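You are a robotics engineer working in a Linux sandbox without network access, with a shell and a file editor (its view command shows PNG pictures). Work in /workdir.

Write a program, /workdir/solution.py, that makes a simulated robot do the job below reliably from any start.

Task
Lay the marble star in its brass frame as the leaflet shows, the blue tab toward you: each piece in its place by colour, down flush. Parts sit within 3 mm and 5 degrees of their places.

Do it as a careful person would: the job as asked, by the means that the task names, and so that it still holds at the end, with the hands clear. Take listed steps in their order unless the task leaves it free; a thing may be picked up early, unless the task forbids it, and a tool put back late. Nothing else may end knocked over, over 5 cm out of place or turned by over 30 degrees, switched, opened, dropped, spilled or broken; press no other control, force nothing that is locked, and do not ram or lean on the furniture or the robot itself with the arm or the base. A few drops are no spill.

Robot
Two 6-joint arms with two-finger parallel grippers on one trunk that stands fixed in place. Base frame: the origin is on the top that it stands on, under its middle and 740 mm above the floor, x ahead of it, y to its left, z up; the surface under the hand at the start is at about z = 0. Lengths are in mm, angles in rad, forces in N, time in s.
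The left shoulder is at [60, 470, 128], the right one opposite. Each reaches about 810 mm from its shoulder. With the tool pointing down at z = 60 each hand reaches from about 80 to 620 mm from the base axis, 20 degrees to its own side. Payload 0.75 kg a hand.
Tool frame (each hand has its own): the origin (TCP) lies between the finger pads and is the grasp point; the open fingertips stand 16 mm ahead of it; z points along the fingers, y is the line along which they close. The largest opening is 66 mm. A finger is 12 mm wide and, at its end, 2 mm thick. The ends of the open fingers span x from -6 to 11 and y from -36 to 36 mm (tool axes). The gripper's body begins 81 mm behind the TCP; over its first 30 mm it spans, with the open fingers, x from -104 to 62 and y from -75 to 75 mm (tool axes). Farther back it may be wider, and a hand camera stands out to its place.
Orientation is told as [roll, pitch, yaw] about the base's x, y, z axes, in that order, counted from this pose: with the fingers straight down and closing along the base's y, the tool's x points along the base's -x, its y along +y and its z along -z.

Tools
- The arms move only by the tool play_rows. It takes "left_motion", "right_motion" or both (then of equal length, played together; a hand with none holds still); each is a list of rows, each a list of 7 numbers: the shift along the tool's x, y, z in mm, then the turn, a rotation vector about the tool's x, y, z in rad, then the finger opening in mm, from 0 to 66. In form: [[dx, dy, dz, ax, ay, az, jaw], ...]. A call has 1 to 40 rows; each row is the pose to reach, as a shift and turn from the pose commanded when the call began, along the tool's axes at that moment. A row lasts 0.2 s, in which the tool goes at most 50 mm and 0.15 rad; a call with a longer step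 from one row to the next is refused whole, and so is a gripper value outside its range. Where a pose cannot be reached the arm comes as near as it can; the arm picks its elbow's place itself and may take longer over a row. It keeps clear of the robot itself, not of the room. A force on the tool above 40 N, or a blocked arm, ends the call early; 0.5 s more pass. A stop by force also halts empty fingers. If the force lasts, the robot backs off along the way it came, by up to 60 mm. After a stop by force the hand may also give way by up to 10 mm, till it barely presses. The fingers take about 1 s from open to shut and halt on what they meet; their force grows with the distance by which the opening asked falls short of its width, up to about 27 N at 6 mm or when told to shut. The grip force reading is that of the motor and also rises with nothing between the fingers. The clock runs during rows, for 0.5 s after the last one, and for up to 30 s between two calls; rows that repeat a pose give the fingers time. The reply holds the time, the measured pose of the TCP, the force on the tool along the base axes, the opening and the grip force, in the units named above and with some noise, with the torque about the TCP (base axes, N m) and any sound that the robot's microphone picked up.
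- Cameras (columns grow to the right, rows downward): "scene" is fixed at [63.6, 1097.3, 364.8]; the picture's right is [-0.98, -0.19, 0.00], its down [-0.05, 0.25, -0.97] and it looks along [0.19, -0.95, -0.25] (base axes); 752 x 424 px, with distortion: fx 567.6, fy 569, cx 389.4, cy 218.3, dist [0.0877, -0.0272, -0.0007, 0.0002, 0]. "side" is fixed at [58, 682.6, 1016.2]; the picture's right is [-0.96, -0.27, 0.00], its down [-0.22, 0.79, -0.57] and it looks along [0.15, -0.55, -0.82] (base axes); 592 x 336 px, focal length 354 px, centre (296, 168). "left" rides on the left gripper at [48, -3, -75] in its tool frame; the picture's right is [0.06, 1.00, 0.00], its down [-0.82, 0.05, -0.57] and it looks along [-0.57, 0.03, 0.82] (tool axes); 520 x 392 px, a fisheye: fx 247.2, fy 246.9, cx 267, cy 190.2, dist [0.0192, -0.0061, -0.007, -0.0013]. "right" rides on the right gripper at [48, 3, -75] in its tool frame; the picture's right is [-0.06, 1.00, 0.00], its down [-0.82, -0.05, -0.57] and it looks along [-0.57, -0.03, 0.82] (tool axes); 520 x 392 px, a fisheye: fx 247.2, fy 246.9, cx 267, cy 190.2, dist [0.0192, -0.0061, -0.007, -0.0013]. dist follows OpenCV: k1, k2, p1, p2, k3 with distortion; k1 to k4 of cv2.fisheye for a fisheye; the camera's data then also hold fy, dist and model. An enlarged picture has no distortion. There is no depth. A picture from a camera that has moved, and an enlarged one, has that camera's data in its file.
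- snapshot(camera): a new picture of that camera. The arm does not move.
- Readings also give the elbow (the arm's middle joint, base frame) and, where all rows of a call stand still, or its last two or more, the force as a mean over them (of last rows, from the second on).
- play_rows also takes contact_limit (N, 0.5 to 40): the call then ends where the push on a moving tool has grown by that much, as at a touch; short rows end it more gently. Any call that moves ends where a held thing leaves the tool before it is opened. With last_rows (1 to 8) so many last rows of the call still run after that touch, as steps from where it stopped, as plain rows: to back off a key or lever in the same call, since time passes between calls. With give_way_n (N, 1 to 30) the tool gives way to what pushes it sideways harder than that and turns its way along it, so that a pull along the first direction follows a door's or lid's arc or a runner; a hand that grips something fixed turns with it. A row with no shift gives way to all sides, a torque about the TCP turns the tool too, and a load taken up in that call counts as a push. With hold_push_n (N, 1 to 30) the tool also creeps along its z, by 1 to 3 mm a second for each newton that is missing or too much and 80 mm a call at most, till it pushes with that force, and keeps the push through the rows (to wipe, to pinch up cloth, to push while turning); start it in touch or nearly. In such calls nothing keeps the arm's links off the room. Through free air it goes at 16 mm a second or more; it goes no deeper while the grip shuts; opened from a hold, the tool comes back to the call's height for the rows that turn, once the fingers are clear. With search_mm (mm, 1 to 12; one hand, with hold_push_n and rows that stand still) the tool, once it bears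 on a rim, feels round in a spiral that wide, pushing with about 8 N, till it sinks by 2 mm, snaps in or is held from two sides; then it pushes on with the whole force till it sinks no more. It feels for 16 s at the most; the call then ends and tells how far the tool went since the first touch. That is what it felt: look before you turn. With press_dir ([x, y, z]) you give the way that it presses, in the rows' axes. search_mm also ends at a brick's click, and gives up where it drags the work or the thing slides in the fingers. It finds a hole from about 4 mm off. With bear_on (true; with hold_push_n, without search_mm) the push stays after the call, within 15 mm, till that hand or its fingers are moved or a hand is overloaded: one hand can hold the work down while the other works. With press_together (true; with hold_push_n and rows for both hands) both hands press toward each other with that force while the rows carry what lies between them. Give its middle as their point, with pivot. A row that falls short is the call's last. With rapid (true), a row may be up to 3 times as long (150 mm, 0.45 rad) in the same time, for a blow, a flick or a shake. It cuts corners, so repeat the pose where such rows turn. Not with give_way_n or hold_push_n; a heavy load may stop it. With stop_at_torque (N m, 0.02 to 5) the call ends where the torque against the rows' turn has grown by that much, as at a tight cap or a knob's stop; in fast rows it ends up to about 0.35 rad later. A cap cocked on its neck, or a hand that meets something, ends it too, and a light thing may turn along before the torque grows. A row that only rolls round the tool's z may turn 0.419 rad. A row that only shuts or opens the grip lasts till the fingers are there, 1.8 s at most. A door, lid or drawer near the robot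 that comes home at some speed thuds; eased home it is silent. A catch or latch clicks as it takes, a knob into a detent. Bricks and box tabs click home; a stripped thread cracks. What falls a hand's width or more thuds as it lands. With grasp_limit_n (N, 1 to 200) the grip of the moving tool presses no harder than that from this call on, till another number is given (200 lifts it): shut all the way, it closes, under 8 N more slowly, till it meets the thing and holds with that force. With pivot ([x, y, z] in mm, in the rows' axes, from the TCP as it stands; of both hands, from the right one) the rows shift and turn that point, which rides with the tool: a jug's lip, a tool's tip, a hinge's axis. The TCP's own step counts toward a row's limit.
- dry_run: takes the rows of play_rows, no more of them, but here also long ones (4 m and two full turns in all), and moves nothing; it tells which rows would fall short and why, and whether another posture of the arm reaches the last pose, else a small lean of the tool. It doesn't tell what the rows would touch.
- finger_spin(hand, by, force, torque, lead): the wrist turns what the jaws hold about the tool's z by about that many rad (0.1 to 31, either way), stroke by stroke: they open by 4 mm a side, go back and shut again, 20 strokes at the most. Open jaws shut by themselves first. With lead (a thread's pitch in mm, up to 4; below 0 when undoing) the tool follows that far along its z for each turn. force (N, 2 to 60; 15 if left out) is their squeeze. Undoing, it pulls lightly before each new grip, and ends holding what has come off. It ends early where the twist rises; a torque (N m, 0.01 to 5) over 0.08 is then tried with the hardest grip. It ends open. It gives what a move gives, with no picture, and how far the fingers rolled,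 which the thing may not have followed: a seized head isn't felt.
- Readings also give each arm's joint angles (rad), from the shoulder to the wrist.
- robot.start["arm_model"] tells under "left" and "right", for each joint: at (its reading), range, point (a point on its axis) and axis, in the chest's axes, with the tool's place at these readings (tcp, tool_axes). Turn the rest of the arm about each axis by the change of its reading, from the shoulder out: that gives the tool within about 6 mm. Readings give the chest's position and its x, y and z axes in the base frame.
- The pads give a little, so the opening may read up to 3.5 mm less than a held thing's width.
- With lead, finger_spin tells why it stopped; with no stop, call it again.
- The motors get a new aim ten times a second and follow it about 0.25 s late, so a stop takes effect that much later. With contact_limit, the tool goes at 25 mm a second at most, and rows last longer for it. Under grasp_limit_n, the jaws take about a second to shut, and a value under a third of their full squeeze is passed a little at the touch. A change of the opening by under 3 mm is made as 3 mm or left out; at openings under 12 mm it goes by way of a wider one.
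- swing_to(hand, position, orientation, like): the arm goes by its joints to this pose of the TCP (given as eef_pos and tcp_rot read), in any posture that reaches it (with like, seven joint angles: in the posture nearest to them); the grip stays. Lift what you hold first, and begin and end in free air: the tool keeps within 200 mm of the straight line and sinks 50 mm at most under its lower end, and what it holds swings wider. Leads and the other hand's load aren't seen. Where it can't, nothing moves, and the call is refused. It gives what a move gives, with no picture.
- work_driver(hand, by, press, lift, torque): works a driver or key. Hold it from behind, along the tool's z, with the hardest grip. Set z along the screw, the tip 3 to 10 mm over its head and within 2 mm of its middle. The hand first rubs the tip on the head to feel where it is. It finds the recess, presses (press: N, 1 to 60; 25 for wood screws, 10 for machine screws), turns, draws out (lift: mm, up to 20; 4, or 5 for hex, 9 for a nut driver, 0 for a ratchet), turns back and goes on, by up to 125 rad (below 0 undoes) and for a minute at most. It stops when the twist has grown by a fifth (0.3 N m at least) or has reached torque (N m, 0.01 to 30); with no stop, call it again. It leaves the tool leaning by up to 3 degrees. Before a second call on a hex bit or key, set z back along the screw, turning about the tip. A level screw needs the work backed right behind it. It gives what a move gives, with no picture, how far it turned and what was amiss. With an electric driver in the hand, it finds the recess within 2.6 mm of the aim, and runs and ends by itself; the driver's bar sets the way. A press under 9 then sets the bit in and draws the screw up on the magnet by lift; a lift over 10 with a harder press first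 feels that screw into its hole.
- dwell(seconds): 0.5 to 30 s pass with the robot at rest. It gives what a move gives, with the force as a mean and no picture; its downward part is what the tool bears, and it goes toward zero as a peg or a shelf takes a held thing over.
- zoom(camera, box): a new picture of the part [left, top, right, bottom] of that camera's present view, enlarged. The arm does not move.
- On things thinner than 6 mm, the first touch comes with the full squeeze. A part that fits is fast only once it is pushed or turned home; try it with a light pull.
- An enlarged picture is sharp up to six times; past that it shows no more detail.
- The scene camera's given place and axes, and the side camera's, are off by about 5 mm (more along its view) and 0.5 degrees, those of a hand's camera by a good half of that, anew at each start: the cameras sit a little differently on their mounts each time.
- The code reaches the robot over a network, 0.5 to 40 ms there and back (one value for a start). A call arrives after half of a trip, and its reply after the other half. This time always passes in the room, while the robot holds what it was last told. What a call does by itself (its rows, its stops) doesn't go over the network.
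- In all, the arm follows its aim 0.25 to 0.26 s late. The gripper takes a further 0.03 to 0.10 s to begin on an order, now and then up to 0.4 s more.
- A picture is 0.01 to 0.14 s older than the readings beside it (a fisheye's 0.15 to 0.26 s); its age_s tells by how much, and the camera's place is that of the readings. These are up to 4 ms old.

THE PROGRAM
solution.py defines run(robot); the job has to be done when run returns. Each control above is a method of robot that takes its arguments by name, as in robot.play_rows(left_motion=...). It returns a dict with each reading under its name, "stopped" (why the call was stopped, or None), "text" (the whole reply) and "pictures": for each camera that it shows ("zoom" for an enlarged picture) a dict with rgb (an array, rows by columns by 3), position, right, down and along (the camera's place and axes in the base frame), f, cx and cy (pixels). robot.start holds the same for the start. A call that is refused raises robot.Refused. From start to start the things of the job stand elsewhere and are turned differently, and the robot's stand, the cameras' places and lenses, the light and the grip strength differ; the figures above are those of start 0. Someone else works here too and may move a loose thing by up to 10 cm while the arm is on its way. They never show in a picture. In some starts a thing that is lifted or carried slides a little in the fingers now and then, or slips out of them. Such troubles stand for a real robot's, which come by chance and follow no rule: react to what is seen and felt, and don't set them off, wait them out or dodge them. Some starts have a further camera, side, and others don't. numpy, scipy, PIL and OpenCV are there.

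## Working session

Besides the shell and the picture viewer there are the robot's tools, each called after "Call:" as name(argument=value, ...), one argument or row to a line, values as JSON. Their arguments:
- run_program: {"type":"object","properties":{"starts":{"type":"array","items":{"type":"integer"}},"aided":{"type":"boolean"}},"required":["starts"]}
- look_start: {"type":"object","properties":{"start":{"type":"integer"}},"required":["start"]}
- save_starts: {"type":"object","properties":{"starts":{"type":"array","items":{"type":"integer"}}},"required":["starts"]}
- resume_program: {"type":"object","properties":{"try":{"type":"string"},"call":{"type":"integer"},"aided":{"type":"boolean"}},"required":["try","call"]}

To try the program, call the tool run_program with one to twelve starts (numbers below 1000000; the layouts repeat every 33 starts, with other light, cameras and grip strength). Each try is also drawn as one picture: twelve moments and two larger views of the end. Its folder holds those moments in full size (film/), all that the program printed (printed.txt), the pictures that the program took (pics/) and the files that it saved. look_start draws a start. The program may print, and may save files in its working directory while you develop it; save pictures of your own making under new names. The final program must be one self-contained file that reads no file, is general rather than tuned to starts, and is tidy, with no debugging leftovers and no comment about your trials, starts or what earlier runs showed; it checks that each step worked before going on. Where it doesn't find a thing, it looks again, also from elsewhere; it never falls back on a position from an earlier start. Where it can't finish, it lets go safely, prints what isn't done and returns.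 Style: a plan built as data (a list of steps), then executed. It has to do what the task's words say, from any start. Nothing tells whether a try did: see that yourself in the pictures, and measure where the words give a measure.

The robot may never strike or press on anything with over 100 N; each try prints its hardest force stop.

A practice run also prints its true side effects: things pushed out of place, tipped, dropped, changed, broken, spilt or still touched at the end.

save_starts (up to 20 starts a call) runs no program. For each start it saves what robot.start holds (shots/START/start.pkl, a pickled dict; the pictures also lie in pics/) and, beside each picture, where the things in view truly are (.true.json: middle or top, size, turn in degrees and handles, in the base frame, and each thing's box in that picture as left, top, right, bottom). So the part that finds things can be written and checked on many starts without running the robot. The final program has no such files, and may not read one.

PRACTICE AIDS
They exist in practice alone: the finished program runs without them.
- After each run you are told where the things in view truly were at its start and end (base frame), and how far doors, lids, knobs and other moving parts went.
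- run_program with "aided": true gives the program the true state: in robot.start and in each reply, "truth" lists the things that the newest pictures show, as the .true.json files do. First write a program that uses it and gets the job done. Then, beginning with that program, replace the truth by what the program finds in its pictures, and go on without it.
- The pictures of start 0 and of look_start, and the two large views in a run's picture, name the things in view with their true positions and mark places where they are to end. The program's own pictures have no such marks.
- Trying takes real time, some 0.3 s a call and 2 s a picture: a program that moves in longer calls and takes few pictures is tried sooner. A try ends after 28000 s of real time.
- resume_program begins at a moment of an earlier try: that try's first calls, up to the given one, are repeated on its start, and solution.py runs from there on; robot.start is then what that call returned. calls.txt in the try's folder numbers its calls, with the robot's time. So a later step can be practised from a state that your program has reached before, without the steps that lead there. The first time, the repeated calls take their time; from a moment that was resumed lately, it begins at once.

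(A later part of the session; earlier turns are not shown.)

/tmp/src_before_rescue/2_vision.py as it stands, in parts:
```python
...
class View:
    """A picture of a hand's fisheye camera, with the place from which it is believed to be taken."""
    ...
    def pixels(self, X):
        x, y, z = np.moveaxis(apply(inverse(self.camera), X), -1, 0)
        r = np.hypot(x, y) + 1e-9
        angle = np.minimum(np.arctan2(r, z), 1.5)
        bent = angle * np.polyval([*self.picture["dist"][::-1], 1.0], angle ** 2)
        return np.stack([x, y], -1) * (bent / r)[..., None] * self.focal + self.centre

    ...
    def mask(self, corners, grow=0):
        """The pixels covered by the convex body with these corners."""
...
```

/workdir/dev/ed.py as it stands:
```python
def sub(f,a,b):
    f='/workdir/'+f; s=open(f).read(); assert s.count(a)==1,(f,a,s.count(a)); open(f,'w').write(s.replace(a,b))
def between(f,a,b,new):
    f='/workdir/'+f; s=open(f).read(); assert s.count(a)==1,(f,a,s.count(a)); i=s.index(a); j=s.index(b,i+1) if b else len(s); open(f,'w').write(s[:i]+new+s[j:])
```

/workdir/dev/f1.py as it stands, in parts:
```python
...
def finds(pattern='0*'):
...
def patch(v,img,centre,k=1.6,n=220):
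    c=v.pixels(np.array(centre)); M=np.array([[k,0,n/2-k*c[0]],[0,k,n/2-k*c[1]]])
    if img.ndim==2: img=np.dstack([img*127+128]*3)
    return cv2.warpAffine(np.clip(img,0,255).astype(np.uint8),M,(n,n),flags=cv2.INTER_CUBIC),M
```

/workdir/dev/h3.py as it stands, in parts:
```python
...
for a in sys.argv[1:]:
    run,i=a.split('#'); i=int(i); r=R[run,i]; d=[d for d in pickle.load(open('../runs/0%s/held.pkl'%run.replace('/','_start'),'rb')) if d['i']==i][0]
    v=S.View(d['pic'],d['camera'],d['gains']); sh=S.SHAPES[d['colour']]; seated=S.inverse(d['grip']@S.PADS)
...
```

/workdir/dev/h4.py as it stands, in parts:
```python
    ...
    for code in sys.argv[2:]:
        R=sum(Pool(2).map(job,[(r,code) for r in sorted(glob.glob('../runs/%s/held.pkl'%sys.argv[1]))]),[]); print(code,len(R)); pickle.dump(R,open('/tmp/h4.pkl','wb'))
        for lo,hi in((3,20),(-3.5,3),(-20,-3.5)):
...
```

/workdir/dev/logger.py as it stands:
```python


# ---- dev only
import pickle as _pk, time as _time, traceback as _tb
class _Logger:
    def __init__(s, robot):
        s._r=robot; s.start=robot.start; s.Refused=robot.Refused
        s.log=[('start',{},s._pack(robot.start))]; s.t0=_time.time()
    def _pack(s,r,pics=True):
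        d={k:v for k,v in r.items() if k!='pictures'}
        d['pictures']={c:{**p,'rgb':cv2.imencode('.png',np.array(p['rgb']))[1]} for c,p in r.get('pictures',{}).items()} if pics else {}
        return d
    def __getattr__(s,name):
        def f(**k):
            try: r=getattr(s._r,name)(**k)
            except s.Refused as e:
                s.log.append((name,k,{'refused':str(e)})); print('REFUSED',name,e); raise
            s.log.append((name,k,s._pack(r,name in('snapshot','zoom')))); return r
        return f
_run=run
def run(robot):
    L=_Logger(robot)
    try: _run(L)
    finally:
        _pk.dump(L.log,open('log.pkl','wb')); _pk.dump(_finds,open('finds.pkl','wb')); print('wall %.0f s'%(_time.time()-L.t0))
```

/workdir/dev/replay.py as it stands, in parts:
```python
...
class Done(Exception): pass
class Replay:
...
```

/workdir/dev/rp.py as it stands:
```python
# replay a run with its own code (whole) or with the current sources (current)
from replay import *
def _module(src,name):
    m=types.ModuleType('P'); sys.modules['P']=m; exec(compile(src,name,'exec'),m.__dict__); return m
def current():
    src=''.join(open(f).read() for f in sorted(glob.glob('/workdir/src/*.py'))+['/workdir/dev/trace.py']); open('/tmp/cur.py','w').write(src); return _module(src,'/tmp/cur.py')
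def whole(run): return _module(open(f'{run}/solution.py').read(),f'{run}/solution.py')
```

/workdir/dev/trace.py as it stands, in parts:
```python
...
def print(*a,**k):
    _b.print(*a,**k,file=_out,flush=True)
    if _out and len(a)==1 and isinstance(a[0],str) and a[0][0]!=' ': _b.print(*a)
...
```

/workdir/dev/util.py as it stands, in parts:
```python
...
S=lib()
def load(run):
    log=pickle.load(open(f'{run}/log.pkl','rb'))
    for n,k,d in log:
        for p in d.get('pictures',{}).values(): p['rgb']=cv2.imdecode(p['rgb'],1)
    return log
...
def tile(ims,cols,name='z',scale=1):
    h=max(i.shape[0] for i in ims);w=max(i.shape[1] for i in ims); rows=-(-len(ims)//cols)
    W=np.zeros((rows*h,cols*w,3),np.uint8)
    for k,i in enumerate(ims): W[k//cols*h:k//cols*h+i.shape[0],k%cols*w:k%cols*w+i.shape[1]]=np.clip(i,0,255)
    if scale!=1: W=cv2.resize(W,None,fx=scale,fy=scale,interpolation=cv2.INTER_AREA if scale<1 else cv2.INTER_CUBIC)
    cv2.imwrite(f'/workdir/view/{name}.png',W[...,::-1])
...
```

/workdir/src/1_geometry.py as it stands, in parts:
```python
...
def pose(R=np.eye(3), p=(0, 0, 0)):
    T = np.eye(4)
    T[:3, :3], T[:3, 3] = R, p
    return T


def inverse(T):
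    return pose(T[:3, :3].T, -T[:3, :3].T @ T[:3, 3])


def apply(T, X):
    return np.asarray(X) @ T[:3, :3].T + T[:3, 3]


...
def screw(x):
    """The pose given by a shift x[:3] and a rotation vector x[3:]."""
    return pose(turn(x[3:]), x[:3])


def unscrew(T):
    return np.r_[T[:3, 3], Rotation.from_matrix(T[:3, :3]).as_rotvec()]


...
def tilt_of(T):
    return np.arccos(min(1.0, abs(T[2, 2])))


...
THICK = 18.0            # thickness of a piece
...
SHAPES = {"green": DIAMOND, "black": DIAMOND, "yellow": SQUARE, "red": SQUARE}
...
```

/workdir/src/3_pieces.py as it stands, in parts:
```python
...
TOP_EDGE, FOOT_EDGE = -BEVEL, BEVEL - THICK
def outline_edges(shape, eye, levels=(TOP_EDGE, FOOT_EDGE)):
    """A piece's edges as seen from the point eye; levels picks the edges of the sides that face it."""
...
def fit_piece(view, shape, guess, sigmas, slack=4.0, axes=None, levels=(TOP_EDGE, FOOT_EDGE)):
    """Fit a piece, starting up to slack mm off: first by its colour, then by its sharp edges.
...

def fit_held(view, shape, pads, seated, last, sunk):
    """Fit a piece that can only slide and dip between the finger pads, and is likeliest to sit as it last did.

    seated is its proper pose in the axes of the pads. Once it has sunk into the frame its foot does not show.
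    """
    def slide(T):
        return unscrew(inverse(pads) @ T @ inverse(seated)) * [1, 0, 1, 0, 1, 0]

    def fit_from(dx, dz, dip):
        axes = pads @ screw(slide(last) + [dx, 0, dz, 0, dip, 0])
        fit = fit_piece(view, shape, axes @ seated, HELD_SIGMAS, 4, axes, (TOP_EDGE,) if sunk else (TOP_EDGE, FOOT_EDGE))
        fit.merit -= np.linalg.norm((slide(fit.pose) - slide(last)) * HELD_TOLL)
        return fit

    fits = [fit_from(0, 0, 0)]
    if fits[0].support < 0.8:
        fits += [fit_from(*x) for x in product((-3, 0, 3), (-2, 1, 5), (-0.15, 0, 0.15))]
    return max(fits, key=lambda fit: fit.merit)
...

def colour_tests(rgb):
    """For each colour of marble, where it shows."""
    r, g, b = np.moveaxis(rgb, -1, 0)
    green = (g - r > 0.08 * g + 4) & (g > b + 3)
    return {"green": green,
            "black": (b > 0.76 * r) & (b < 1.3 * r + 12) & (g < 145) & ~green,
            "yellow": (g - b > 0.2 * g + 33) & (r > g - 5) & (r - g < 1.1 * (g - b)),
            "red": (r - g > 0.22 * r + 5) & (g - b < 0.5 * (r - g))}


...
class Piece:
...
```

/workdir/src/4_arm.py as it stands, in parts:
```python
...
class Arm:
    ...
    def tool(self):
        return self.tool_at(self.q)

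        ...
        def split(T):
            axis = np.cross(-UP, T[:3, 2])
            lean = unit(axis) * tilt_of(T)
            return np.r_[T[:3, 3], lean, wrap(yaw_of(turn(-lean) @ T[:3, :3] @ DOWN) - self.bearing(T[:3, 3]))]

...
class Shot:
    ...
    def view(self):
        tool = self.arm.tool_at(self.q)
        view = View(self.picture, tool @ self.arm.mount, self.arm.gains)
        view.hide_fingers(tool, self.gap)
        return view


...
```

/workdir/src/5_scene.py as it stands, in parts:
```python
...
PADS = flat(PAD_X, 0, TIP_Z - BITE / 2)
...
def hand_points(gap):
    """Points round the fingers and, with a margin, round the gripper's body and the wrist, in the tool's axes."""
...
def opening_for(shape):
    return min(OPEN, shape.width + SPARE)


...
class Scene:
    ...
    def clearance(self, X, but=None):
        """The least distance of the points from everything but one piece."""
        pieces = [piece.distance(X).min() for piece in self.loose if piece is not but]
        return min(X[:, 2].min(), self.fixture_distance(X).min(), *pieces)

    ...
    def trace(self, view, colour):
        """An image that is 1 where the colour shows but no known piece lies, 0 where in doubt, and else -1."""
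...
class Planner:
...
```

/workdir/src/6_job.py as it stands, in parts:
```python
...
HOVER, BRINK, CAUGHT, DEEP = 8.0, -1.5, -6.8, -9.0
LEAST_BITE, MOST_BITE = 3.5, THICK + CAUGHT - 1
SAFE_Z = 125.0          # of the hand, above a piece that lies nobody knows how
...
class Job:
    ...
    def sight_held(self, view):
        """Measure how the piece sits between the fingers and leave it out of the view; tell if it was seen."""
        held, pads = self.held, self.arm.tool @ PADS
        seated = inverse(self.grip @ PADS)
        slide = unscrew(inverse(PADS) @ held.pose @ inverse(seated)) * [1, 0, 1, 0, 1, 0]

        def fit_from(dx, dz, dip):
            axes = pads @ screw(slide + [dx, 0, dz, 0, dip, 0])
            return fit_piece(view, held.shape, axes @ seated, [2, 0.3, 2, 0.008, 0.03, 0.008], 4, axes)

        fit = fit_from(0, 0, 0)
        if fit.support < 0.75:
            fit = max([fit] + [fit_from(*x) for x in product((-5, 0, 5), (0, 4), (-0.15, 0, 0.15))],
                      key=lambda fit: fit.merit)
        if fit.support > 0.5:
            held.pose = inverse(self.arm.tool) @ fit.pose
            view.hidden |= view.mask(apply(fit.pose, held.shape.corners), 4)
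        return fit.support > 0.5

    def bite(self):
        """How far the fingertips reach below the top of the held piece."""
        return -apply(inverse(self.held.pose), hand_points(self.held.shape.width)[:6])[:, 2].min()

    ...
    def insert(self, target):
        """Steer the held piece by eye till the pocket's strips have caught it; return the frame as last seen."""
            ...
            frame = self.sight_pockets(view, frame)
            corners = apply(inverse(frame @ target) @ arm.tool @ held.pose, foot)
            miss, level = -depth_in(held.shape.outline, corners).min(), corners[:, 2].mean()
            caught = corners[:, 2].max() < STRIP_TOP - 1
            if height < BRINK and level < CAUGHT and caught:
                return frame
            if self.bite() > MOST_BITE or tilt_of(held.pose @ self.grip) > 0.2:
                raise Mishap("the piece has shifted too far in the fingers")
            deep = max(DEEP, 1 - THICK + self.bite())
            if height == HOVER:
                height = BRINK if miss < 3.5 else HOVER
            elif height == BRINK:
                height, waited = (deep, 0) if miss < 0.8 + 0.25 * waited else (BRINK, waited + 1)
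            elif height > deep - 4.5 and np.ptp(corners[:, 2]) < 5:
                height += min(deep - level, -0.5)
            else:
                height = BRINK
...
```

```bash
cd /workdir/dev; time python h4.py '01[2-8]*' 'SUNK=3;HELD_SIGMAS=[1,.3,1,.008,.015,.008]'
```

```text
SUNK=3;HELD_SIGMAS=[1,.3,1,.008,.015,.008] 1627
  low 3 20 367 step rms [0.33 0.76 0.76] mean [ 0.08 -0.07  0.18] z err -0.19±0.72 tilt err rms 0.8 sup<.8: 14
  low -3.5 3 506 step rms [0.2  0.29 0.6 ] mean [ 0.   -0.03 -0.08] z err -0.31±0.69 tilt err rms 0.5 sup<.8: 13
  low -20 -3.5 436 step rms [0.33 0.53 0.78] mean [ 0.07 -0.07 -0.03] z err -0.09±0.68 tilt err rms 0.5 sup<.8: 13
12/14 151 b low 8 1,-0,-0 > 1,3,-0 old 1,4,-0 s0.89 None
12/14 298 y low 7 -1,-0,1 > 1,4,1 old 0,4,1 s0.94 None
12/14 319 y low 9 0,1,-1 > 2,4,2 old 1,4,3 s0.99 None
12/14 321 y low -6 2,4,2 > 1,5,8 old 1,5,8 s0.95 None
13/11 276 y low -6 -1,-0,0 > -1,5,0 old -0,-5,-11 s0.52 None
13/4 312 y low -6 -1,0,-1 > -3,5,-1 old -0,1,3 s0.73 None
13/4 314 y low -7 -3,5,-1 > -2,2,7 old -1,1,6 s0.88 None
15/12 215 b low -5 -1,-0,2 > -5,4,2 old -1,-1,4 s0.91 None
15/12 237 b low 7 0,0,-1 > 1,3,-0 old 0,4,-0 s0.90 None
15/12 361 y low 4 1,0,0 > 1,6,-0 old 1,6,-0 s0.97 None
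15/12 586 y low 6 1,-1,2 > 1,4,-1 old 2,3,-1 s0.98 None
15/15 345 r low 8 2,0,0 > 1,4,-0 old 1,5,-2 s0.85 None
15/16 481 r low 9 -1,-1,0 > 0,-4,8 old 0,-4,7 s0.82 None
15/17 182 b low 10 0,1,0 > 1,3,1 old 1,4,1 s0.96 None
15/17 285 y low -1 -0,-1,1 > 1,2,1 old 0,3,1 s1.00 None
15/17 354 y low -12 -1,-1,3 > 1,-2,-5 old -1,-1,-0 s0.91 None
15/17 409 r low -3 2,0,0 > 1,-2,-9 old -0,1,-14 s0.75 None
15/9 197 g low 23 1,1,0 > 1,0,-8 old 1,1,0 s0.53 None
17/25 270 b low -2 -1,1,-0 > -1,1,-0 old -1,1,0 s0.97 -3,0,0
18/29 230 g low 23 -1,-1,-0 > 1,3,2 old 0,3,2 s1.00 None
18/29 444 b low 9 -1,-0,-1 > -2,0,-1 old -1,0,-0 s0.75 -3,1,0
18/29 446 b low -1 -2,0,-1 > -2,-0,-1 old -1,-1,0 s0.94 -3,0,0
18/29 556 b low -3 -0,-0,-1 > -0,-1,-1 old -0,-1,-1 s0.69 -0,1,0
18/29 558 b low 0 -0,-1,-1 > -0,-1,-1 old 8,-0,1 s0.67 -1,-1,1
18/29 564 b low -2 -1,-0,-2 > -1,-1,-2 old 13,-6,-2 s0.68 -1,-1,2
18/30 248 g low 6 0,1,0 > -1,3,0 old -1,5,-1 s0.95 2,-3,4
18/30 587 y low 9 1,-0,2 > 3,3,1 old 3,3,-1 s0.93 1,-1,2
18/30 818 r low 9 -1,1,0 > 1,4,3 old 0,5,3 s0.95 0,-1,3
real	2m52.256s
user	5m24.668s
sys	0m2.355s
```

```bash
cd /workdir/dev && cat > h5.py <<'EOF'
from f1 import *
R={(r[0],r[1]):r for r in pickle.load(open('/tmp/h4.pkl','rb'))}; ims=[]
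for a in sys.argv[1:]:
    run,i=a.split('#'); i=int(i); r=R[run,i]; d=[d for d in pickle.load(open('../runs/0%s/held.pkl'%run.replace('/','_start'),'rb')) if d['i']==i][0]
    v=S.View(d['pic'],d['camera'],d['gains']); sh=S.SHAPES[d['colour']]; seated=S.inverse(d['grip']@S.PADS)
    P=lambda x:d['tool']@S.PADS@S.screw(np.array([x[0],0,x[1],0,x[2]/57.3,0]))@seated
    im,M=patch(v,v.rgb,S.Piece(d['colour'],P(r[4])).place,1.9,330)
    for x,col in((r[4],(0,255,255)),(r[5],(255,0,255))):
        T=P(x); e=S.outline_edges(sh,(S.inverse(T)@v.camera)[:3,3],(S.TOP_EDGE,))
        for u in v.pixels(S.apply(T,e.points[::2])): cv2.circle(im,tuple(np.round((M[:,:2]@u+M[:,2])*8).astype(int)),8,col,-1,cv2.LINE_AA,3)
    cv2.putText(im,a,(3,15),0,.5,(255,255,255),1); ims+=[im]
tile(ims,4)
EOF
python h5.py 13/11#276 13/4#312 13/4#314 15/12#215 15/16#481 15/17#354 15/17#409 15/9#197
```

```text
(no output)
```

View /workdir/view/z.png

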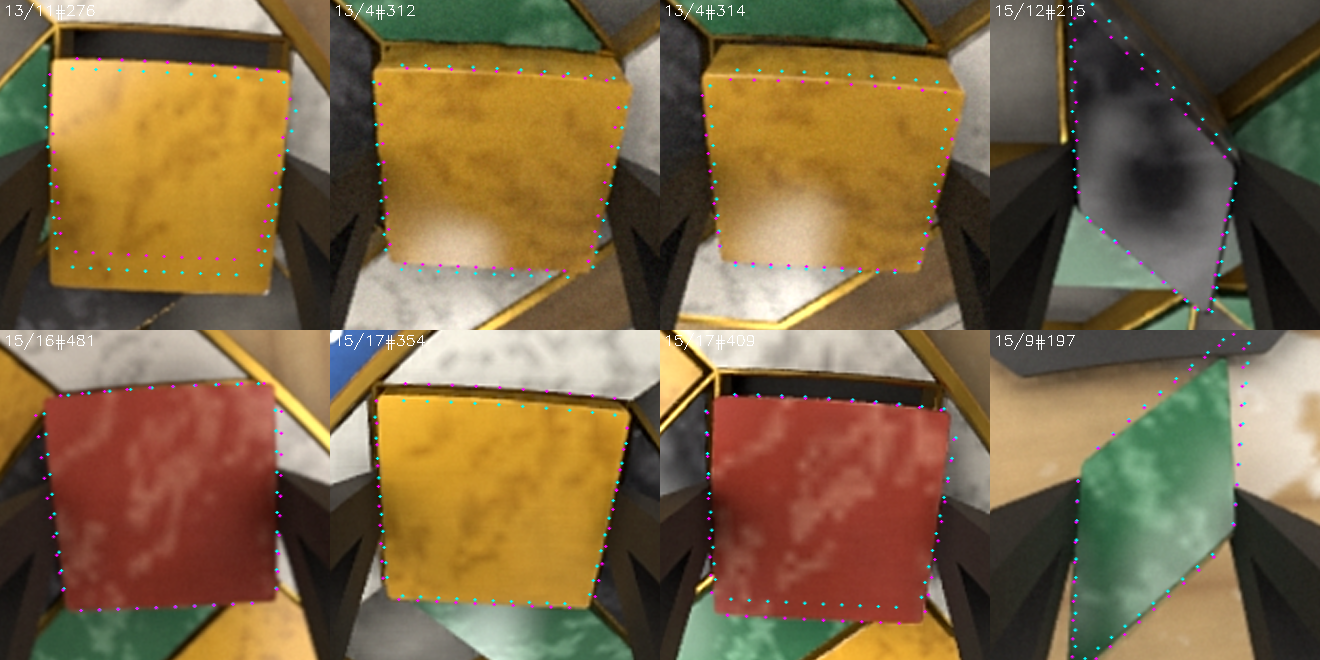

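```bash
cd /workdir/dev; time python h4.py '01[2-8]*' 'SUNK=99;HELD_SIGMAS=[1,.3,1.5,.008,.015,.008];HELD_TOLL=[3,0,1,0,60,0]'
```

```text
SUNK=99;HELD_SIGMAS=[1,.3,1.5,.008,.015,.008];HELD_TOLL=[3,0,1,0,60,0] 1627
  low 3 20 368 step rms [0.34 0.8  0.4 ] mean [0.03 0.01 0.04] z err -0.23±0.67 tilt err rms 0.6 sup<.8: 10
  low -3.5 3 502 step rms [0.21 0.3  0.57] mean [ 0.01 -0.04 -0.06] z err -0.35±0.69 tilt err rms 0.5 sup<.8: 16
  low -20 -3.5 439 step rms [0.32 0.4  0.72] mean [ 0.09 -0.09 -0.02] z err -0.06±0.69 tilt err rms 0.5 sup<.8: 12
12/14 151 b low 8 1,-1,0 > 1,3,0 old 1,4,-0 s0.92 None
12/14 298 y low 7 0,-1,0 > 1,4,1 old 0,4,1 s0.92 None
12/14 319 y low 9 0,1,-0 > 2,4,2 old 1,4,3 s0.97 None
12/14 321 y low -6 2,4,2 > 1,5,8 old 1,5,8 s0.97 None
13/11 276 y low -6 -1,-0,0 > 0,2,-0 old -0,-5,-11 s0.61 None
13/4 316 y low -13 -1,-0,3 > -1,1,11 old -1,1,10 s0.96 None
15/12 156 g low 9 1,1,-0 > 1,4,-0 old 1,4,-0 s0.92 None
15/12 237 b low 7 0,-0,0 > 1,3,1 old 0,4,-0 s0.92 None
15/12 361 y low 4 1,0,0 > 1,6,-0 old 1,6,-0 s1.00 None
15/12 586 y low 6 1,-1,1 > 2,3,-0 old 2,3,-1 s0.97 None
15/15 345 r low 8 2,-0,0 > 1,5,-0 old 1,5,-2 s0.87 None
15/16 162 g low 7 0,0,-0 > 1,1,-0 old 1,1,-1 s0.68 None
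15/16 368 y low -13 -0,0,-0 > 2,-1,-0 old 0,-0,4 s0.80 None
15/17 182 b low 11 0,0,0 > 1,4,0 old 1,4,1 s0.95 None
15/17 285 y low -1 -0,-1,1 > 0,3,1 old 0,3,1 s0.98 None
15/17 354 y low -12 -1,-1,3 > 1,-2,-5 old -1,-1,-0 s0.91 None
15/17 409 r low -3 2,0,0 > 1,-2,-9 old -0,1,-14 s0.75 None
15/9 197 g low 23 1,1,0 > 1,1,0 old 1,1,0 s0.46 None
17/25 270 b low -2 -1,1,-0 > -1,1,-0 old -1,1,0 s0.98 -3,0,0
18/29 230 g low 23 -1,-1,-0 > 1,3,2 old 0,3,2 s0.98 None
18/29 444 b low 9 -1,-0,-0 > -1,0,-1 old -1,0,-0 s0.88 -3,0,0
18/29 446 b low -1 -1,0,-1 > -2,-0,-1 old -1,-1,0 s0.94 -3,1,0
18/29 558 b low -0 -0,-1,-1 > -1,-1,-1 old 8,-0,1 s0.66 -1,-1,1
18/29 562 b low -2 -0,-1,-1 > -0,-1,-1 old 7,-4,-2 s0.69 -1,-0,1
18/30 248 g low 6 0,1,0 > -1,4,-0 old -1,5,-1 s0.95 2,-3,4
18/30 587 y low 9 1,0,1 > 2,3,1 old 3,3,-1 s0.95 0,-1,2
18/30 818 r low 8 -1,1,-0 > 1,5,3 old 0,5,3 s0.93 0,-0,3
real	3m1.380s
user	5m39.635s
sys	0m1.945s
```

```bash
cd /workdir && python - <<'EOF'
import sys; sys.path.insert(0,'/workdir/dev')
from ed import *
f='src/3_pieces.py'
between(f,'def fit_held(','def colour_tests(rgb):','''def fit_held(view, shape, pads, seated, last):
    """Fit the top of a piece that can only slide and dip between the finger pads, and is likeliest to sit as before.

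    seated is its proper pose in the axes of the pads, last the pose in which it is expected.
    """
    def slide(T):
        return unscrew(inverse(pads) @ T @ inverse(seated)) * [1, 0, 1, 0, 1, 0]

    def fit_from(dx, dz, dip):
        axes = pads @ screw(slide(last) + [dx, 0, dz, 0, dip, 0])
        fit = fit_piece(view, shape, axes @ seated, [1, 0.3, 1.5, 0.008, 0.015, 0.008], 4, axes, (TOP_EDGE,))
        fit.merit -= np.linalg.norm((slide(fit.pose) - slide(last)) * [3, 0, 1, 0, 60, 0])
        return fit

    fits = [fit_from(0, 0, 0)]
    if fits[0].support < 0.8:
        fits += [fit_from(*x) for x in product((-3, 0, 3), (-2, 4), (-0.3, -0.15, 0, 0.15, 0.3))]
    return max(fits, key=lambda fit: fit.merit)


''')
between('src/6_job.py','        held, pads = self.held, self.arm.tool @ PADS','    def bite(self):','''        held, tool = self.held, self.arm.tool
        fit = fit_held(view, held.shape, tool @ PADS, inverse(self.grip @ PADS), tool @ held.pose)
        if fit.support > 0.55:
            held.pose = inverse(tool) @ fit.pose
            view.hidden |= view.mask(Piece(held.colour, fit.pose).corners, 4)
        return fit.support > 0.55

''')
sub('src/6_job.py','LEAST_BITE, MOST_BITE = 3.5, THICK + CAUGHT - 1','LEAST_BITE, MOST_BITE = 2.5, THICK + CAUGHT - 0.2')
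sub('src/6_job.py','deep = max(DEEP, 1 - THICK + self.bite())','deep = np.clip(1 - THICK + self.bite(), DEEP, CAUGHT - 0.5)')
EOF
cd dev && python - <<'EOF'
from rp import *
P=whole('../runs/018_start32'); P.print=lambda *a,**k:None
r0=P.Planner.resting_place
def rp(pl,arm,held):
    try: return r0(pl,arm,held)
    except P.Mishap:
        now=arm.tool@held.pose; print(arm.tool,now,sep='\n')
        s0=pl.strain; n=[0]
        def st(arm,piece,grip):
            T=piece.pose@grip; pts=P.apply(T,P.hand_points(P.opening_for(piece.shape)))
            if n[0]<5: print(piece.place,P.tilt_of(T),P.tilt_of(piece.pose),'room',pl.scene.clearance(pts),pts[pts[:,2].argmin()],pts[:,2].argmin(),s0(arm,piece,grip))
            n[0]+=1; return np.inf
        pl.strain=st
        try: r0(pl,arm,held)
        except P.Mishap: pass
        raise Done()
P.Planner.resting_place=rp
try: P._run(Replay(load('../runs/018_start32')))
except Done: pass
EOF
```

```text
[[ -0.19   0.98  -0.08 309.4 ]
 [  0.98   0.19  -0.   215.  ]
 [  0.01  -0.08  -1.    79.99]
 [  0.     0.     0.     1.  ]]
[[  0.19  -0.98  -0.05 308.43]
 [  0.79   0.12   0.6  222.64]
 [ -0.58  -0.15   0.8   73.35]
 [  0.     0.     0.     1.  ]]
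[315. 275.   9.] 0.648760015525719 0.0 room -27.761442128412693 [382.4  125.09   2.24] 49 inf
[315. 275.   9.] 0.648760015525719 0.0 room -27.586401927584614 [463.12 203.77   2.24] 49 inf
[315. 275.   9.] 0.648760015525719 0.0 room -27.761442128412693 [269.98 116.93   2.24] 49 inf
[315. 275.   9.] 0.648760015525719 0.0 room 0.8679524746210632 [474.18 315.94   2.24] 49 inf
[315. 275.   9.] 0.648760015525719 0.0 room -0.385942780132595 [178.73 183.1    2.24] 49 inf
```

```bash
cd /workdir/dev && python - <<'EOF'
from f1 import *
D={d['id']:d for d in finds('018_start28')}; print([k for k in D if 470<int(k.split('#')[1])<520 or 735<int(k.split('#')[1])<755]); ims=[]
t=D['18/28#751']['true']
for d in [d for k,d in D.items() if 470<int(k.split('#')[1])<500][:1]+[D['18/28#751']]:
    for v in d['views']:
        tr=d['scene'].trace(v,'black'); ims+=[patch(v,v.rgb,t['centre'])[0],patch(v,tr,t['centre'])[0]]
log=load('../runs/018_start28'); print(log[907][0],log[907][2]['pictures'].keys())
ims.append(cv2.resize(log[907][2]['pictures']['right']['rgb'][40:260,150:370],(220,220)))
tile(ims,6)
EOF
```

```text
['18/28#496', '18/28#490', '18/28#503', '18/28#512', '18/28#517', '18/28#519', '18/28#736', '18/28#738', '18/28#740', '18/28#743', '18/28#751']
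play_rows dict_keys([])Traceback (most recent call last):
  File "<stdin>", line 8, in <module>
KeyError: 'right'
```

View /workdir/view/z.png

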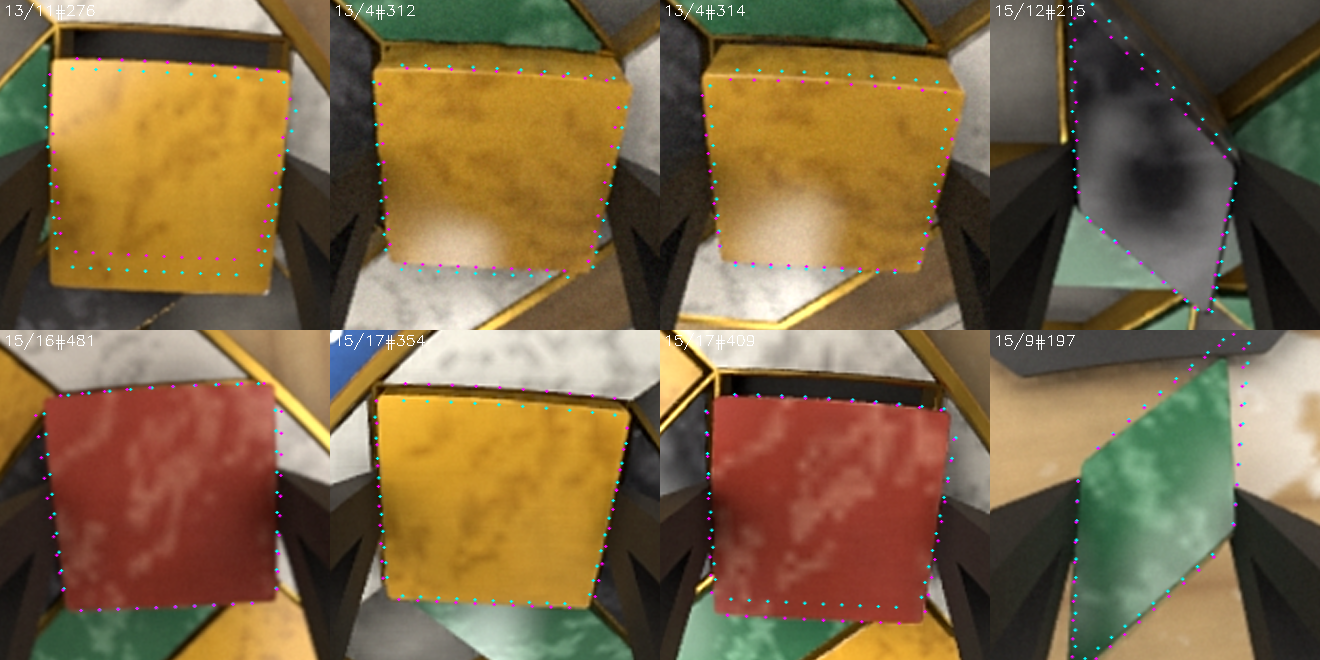

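```bash
cd /workdir && ls && ls src dev runs && wc -l src/* && cat build.sh
```

```text
build.sh
dev
pics
runs
shots
solution.py
src
start0
view
dev:
a1.py
a2.py
a3.py
a4.py
a5.py
a6.py
a7.py
a8.py
a9.py
b1.py
b10.py
b11.py
b12.py
b13.py
b14.py
b15.py
b16.py
b2.py
b3.py
b4.py
b5.py
b6.py
b7.py
b8.py
b9.py
base.py
c1.py
c10.py
c11.py
c12.py
c2.py
c2a.txt
c2b.txt
c3.py
c4.py
c5.py
c6.py
c7.py
c8.py
c9.py
cam.py
collect.py
cov.py
d1.py
d10.pkl
d14.pkl
d18.pkl
d2.py
d20.pkl
d21.pkl
d3.py
d31.pkl
d5.pkl
d6.pkl
ed.py
exp1.py
exp2.py
exp3.py
exp4.py
exp5.py
exp6.py
f1.py
f2.py
f3.py
frames.pkl
h1.py
h2.py
h3.py
h4.py
h5.py
held.pkl
inject.py
kin.py
logger.py
rc.sh
replay.py
rp.py
sights.pkl
slips.py
sq.sh
st.py
st2.py
tr.sh
trace.py
trk0.py
util.py

runs:
003_start0
004_start0
005_start0
006_start0
007_start0
008_start1
008_start2
009_start0
009_start2
010_start10
010_start14
010_start18
010_start20
010_start21
010_start31
010_start5
010_start6
011_start1
011_start2
012_start14
012_start2
013_start11
013_start19
013_start3
013_start4
013_start5
013_start7
013_start8
013_start9
014_start9
015_start12
015_start13
015_start15
015_start16
015_start17
015_start9
016_start22
016_start23
016_start24
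016_start26
017_start25
017_start27
018_start28
018_start29
018_start30
018_start32

src:
1_geometry.py
2_vision.py
3_pieces.py
4_arm.py
5_scene.py
6_job.py
  157 src/1_geometry.py
  283 src/2_vision.py
  288 src/3_pieces.py
  309 src/4_arm.py
  364 src/5_scene.py
  452 src/6_job.py
 1853 total
#!/bin/bash
cd /workdir
if [ "$1" = final ]; then cat src/*.py > solution.py; else cat src/*.py dev/trace.py $@ dev/logger.py > solution.py; fi
python -c "import ast;ast.parse(open('/workdir/solution.py').read())" && wc -l solution.py
```

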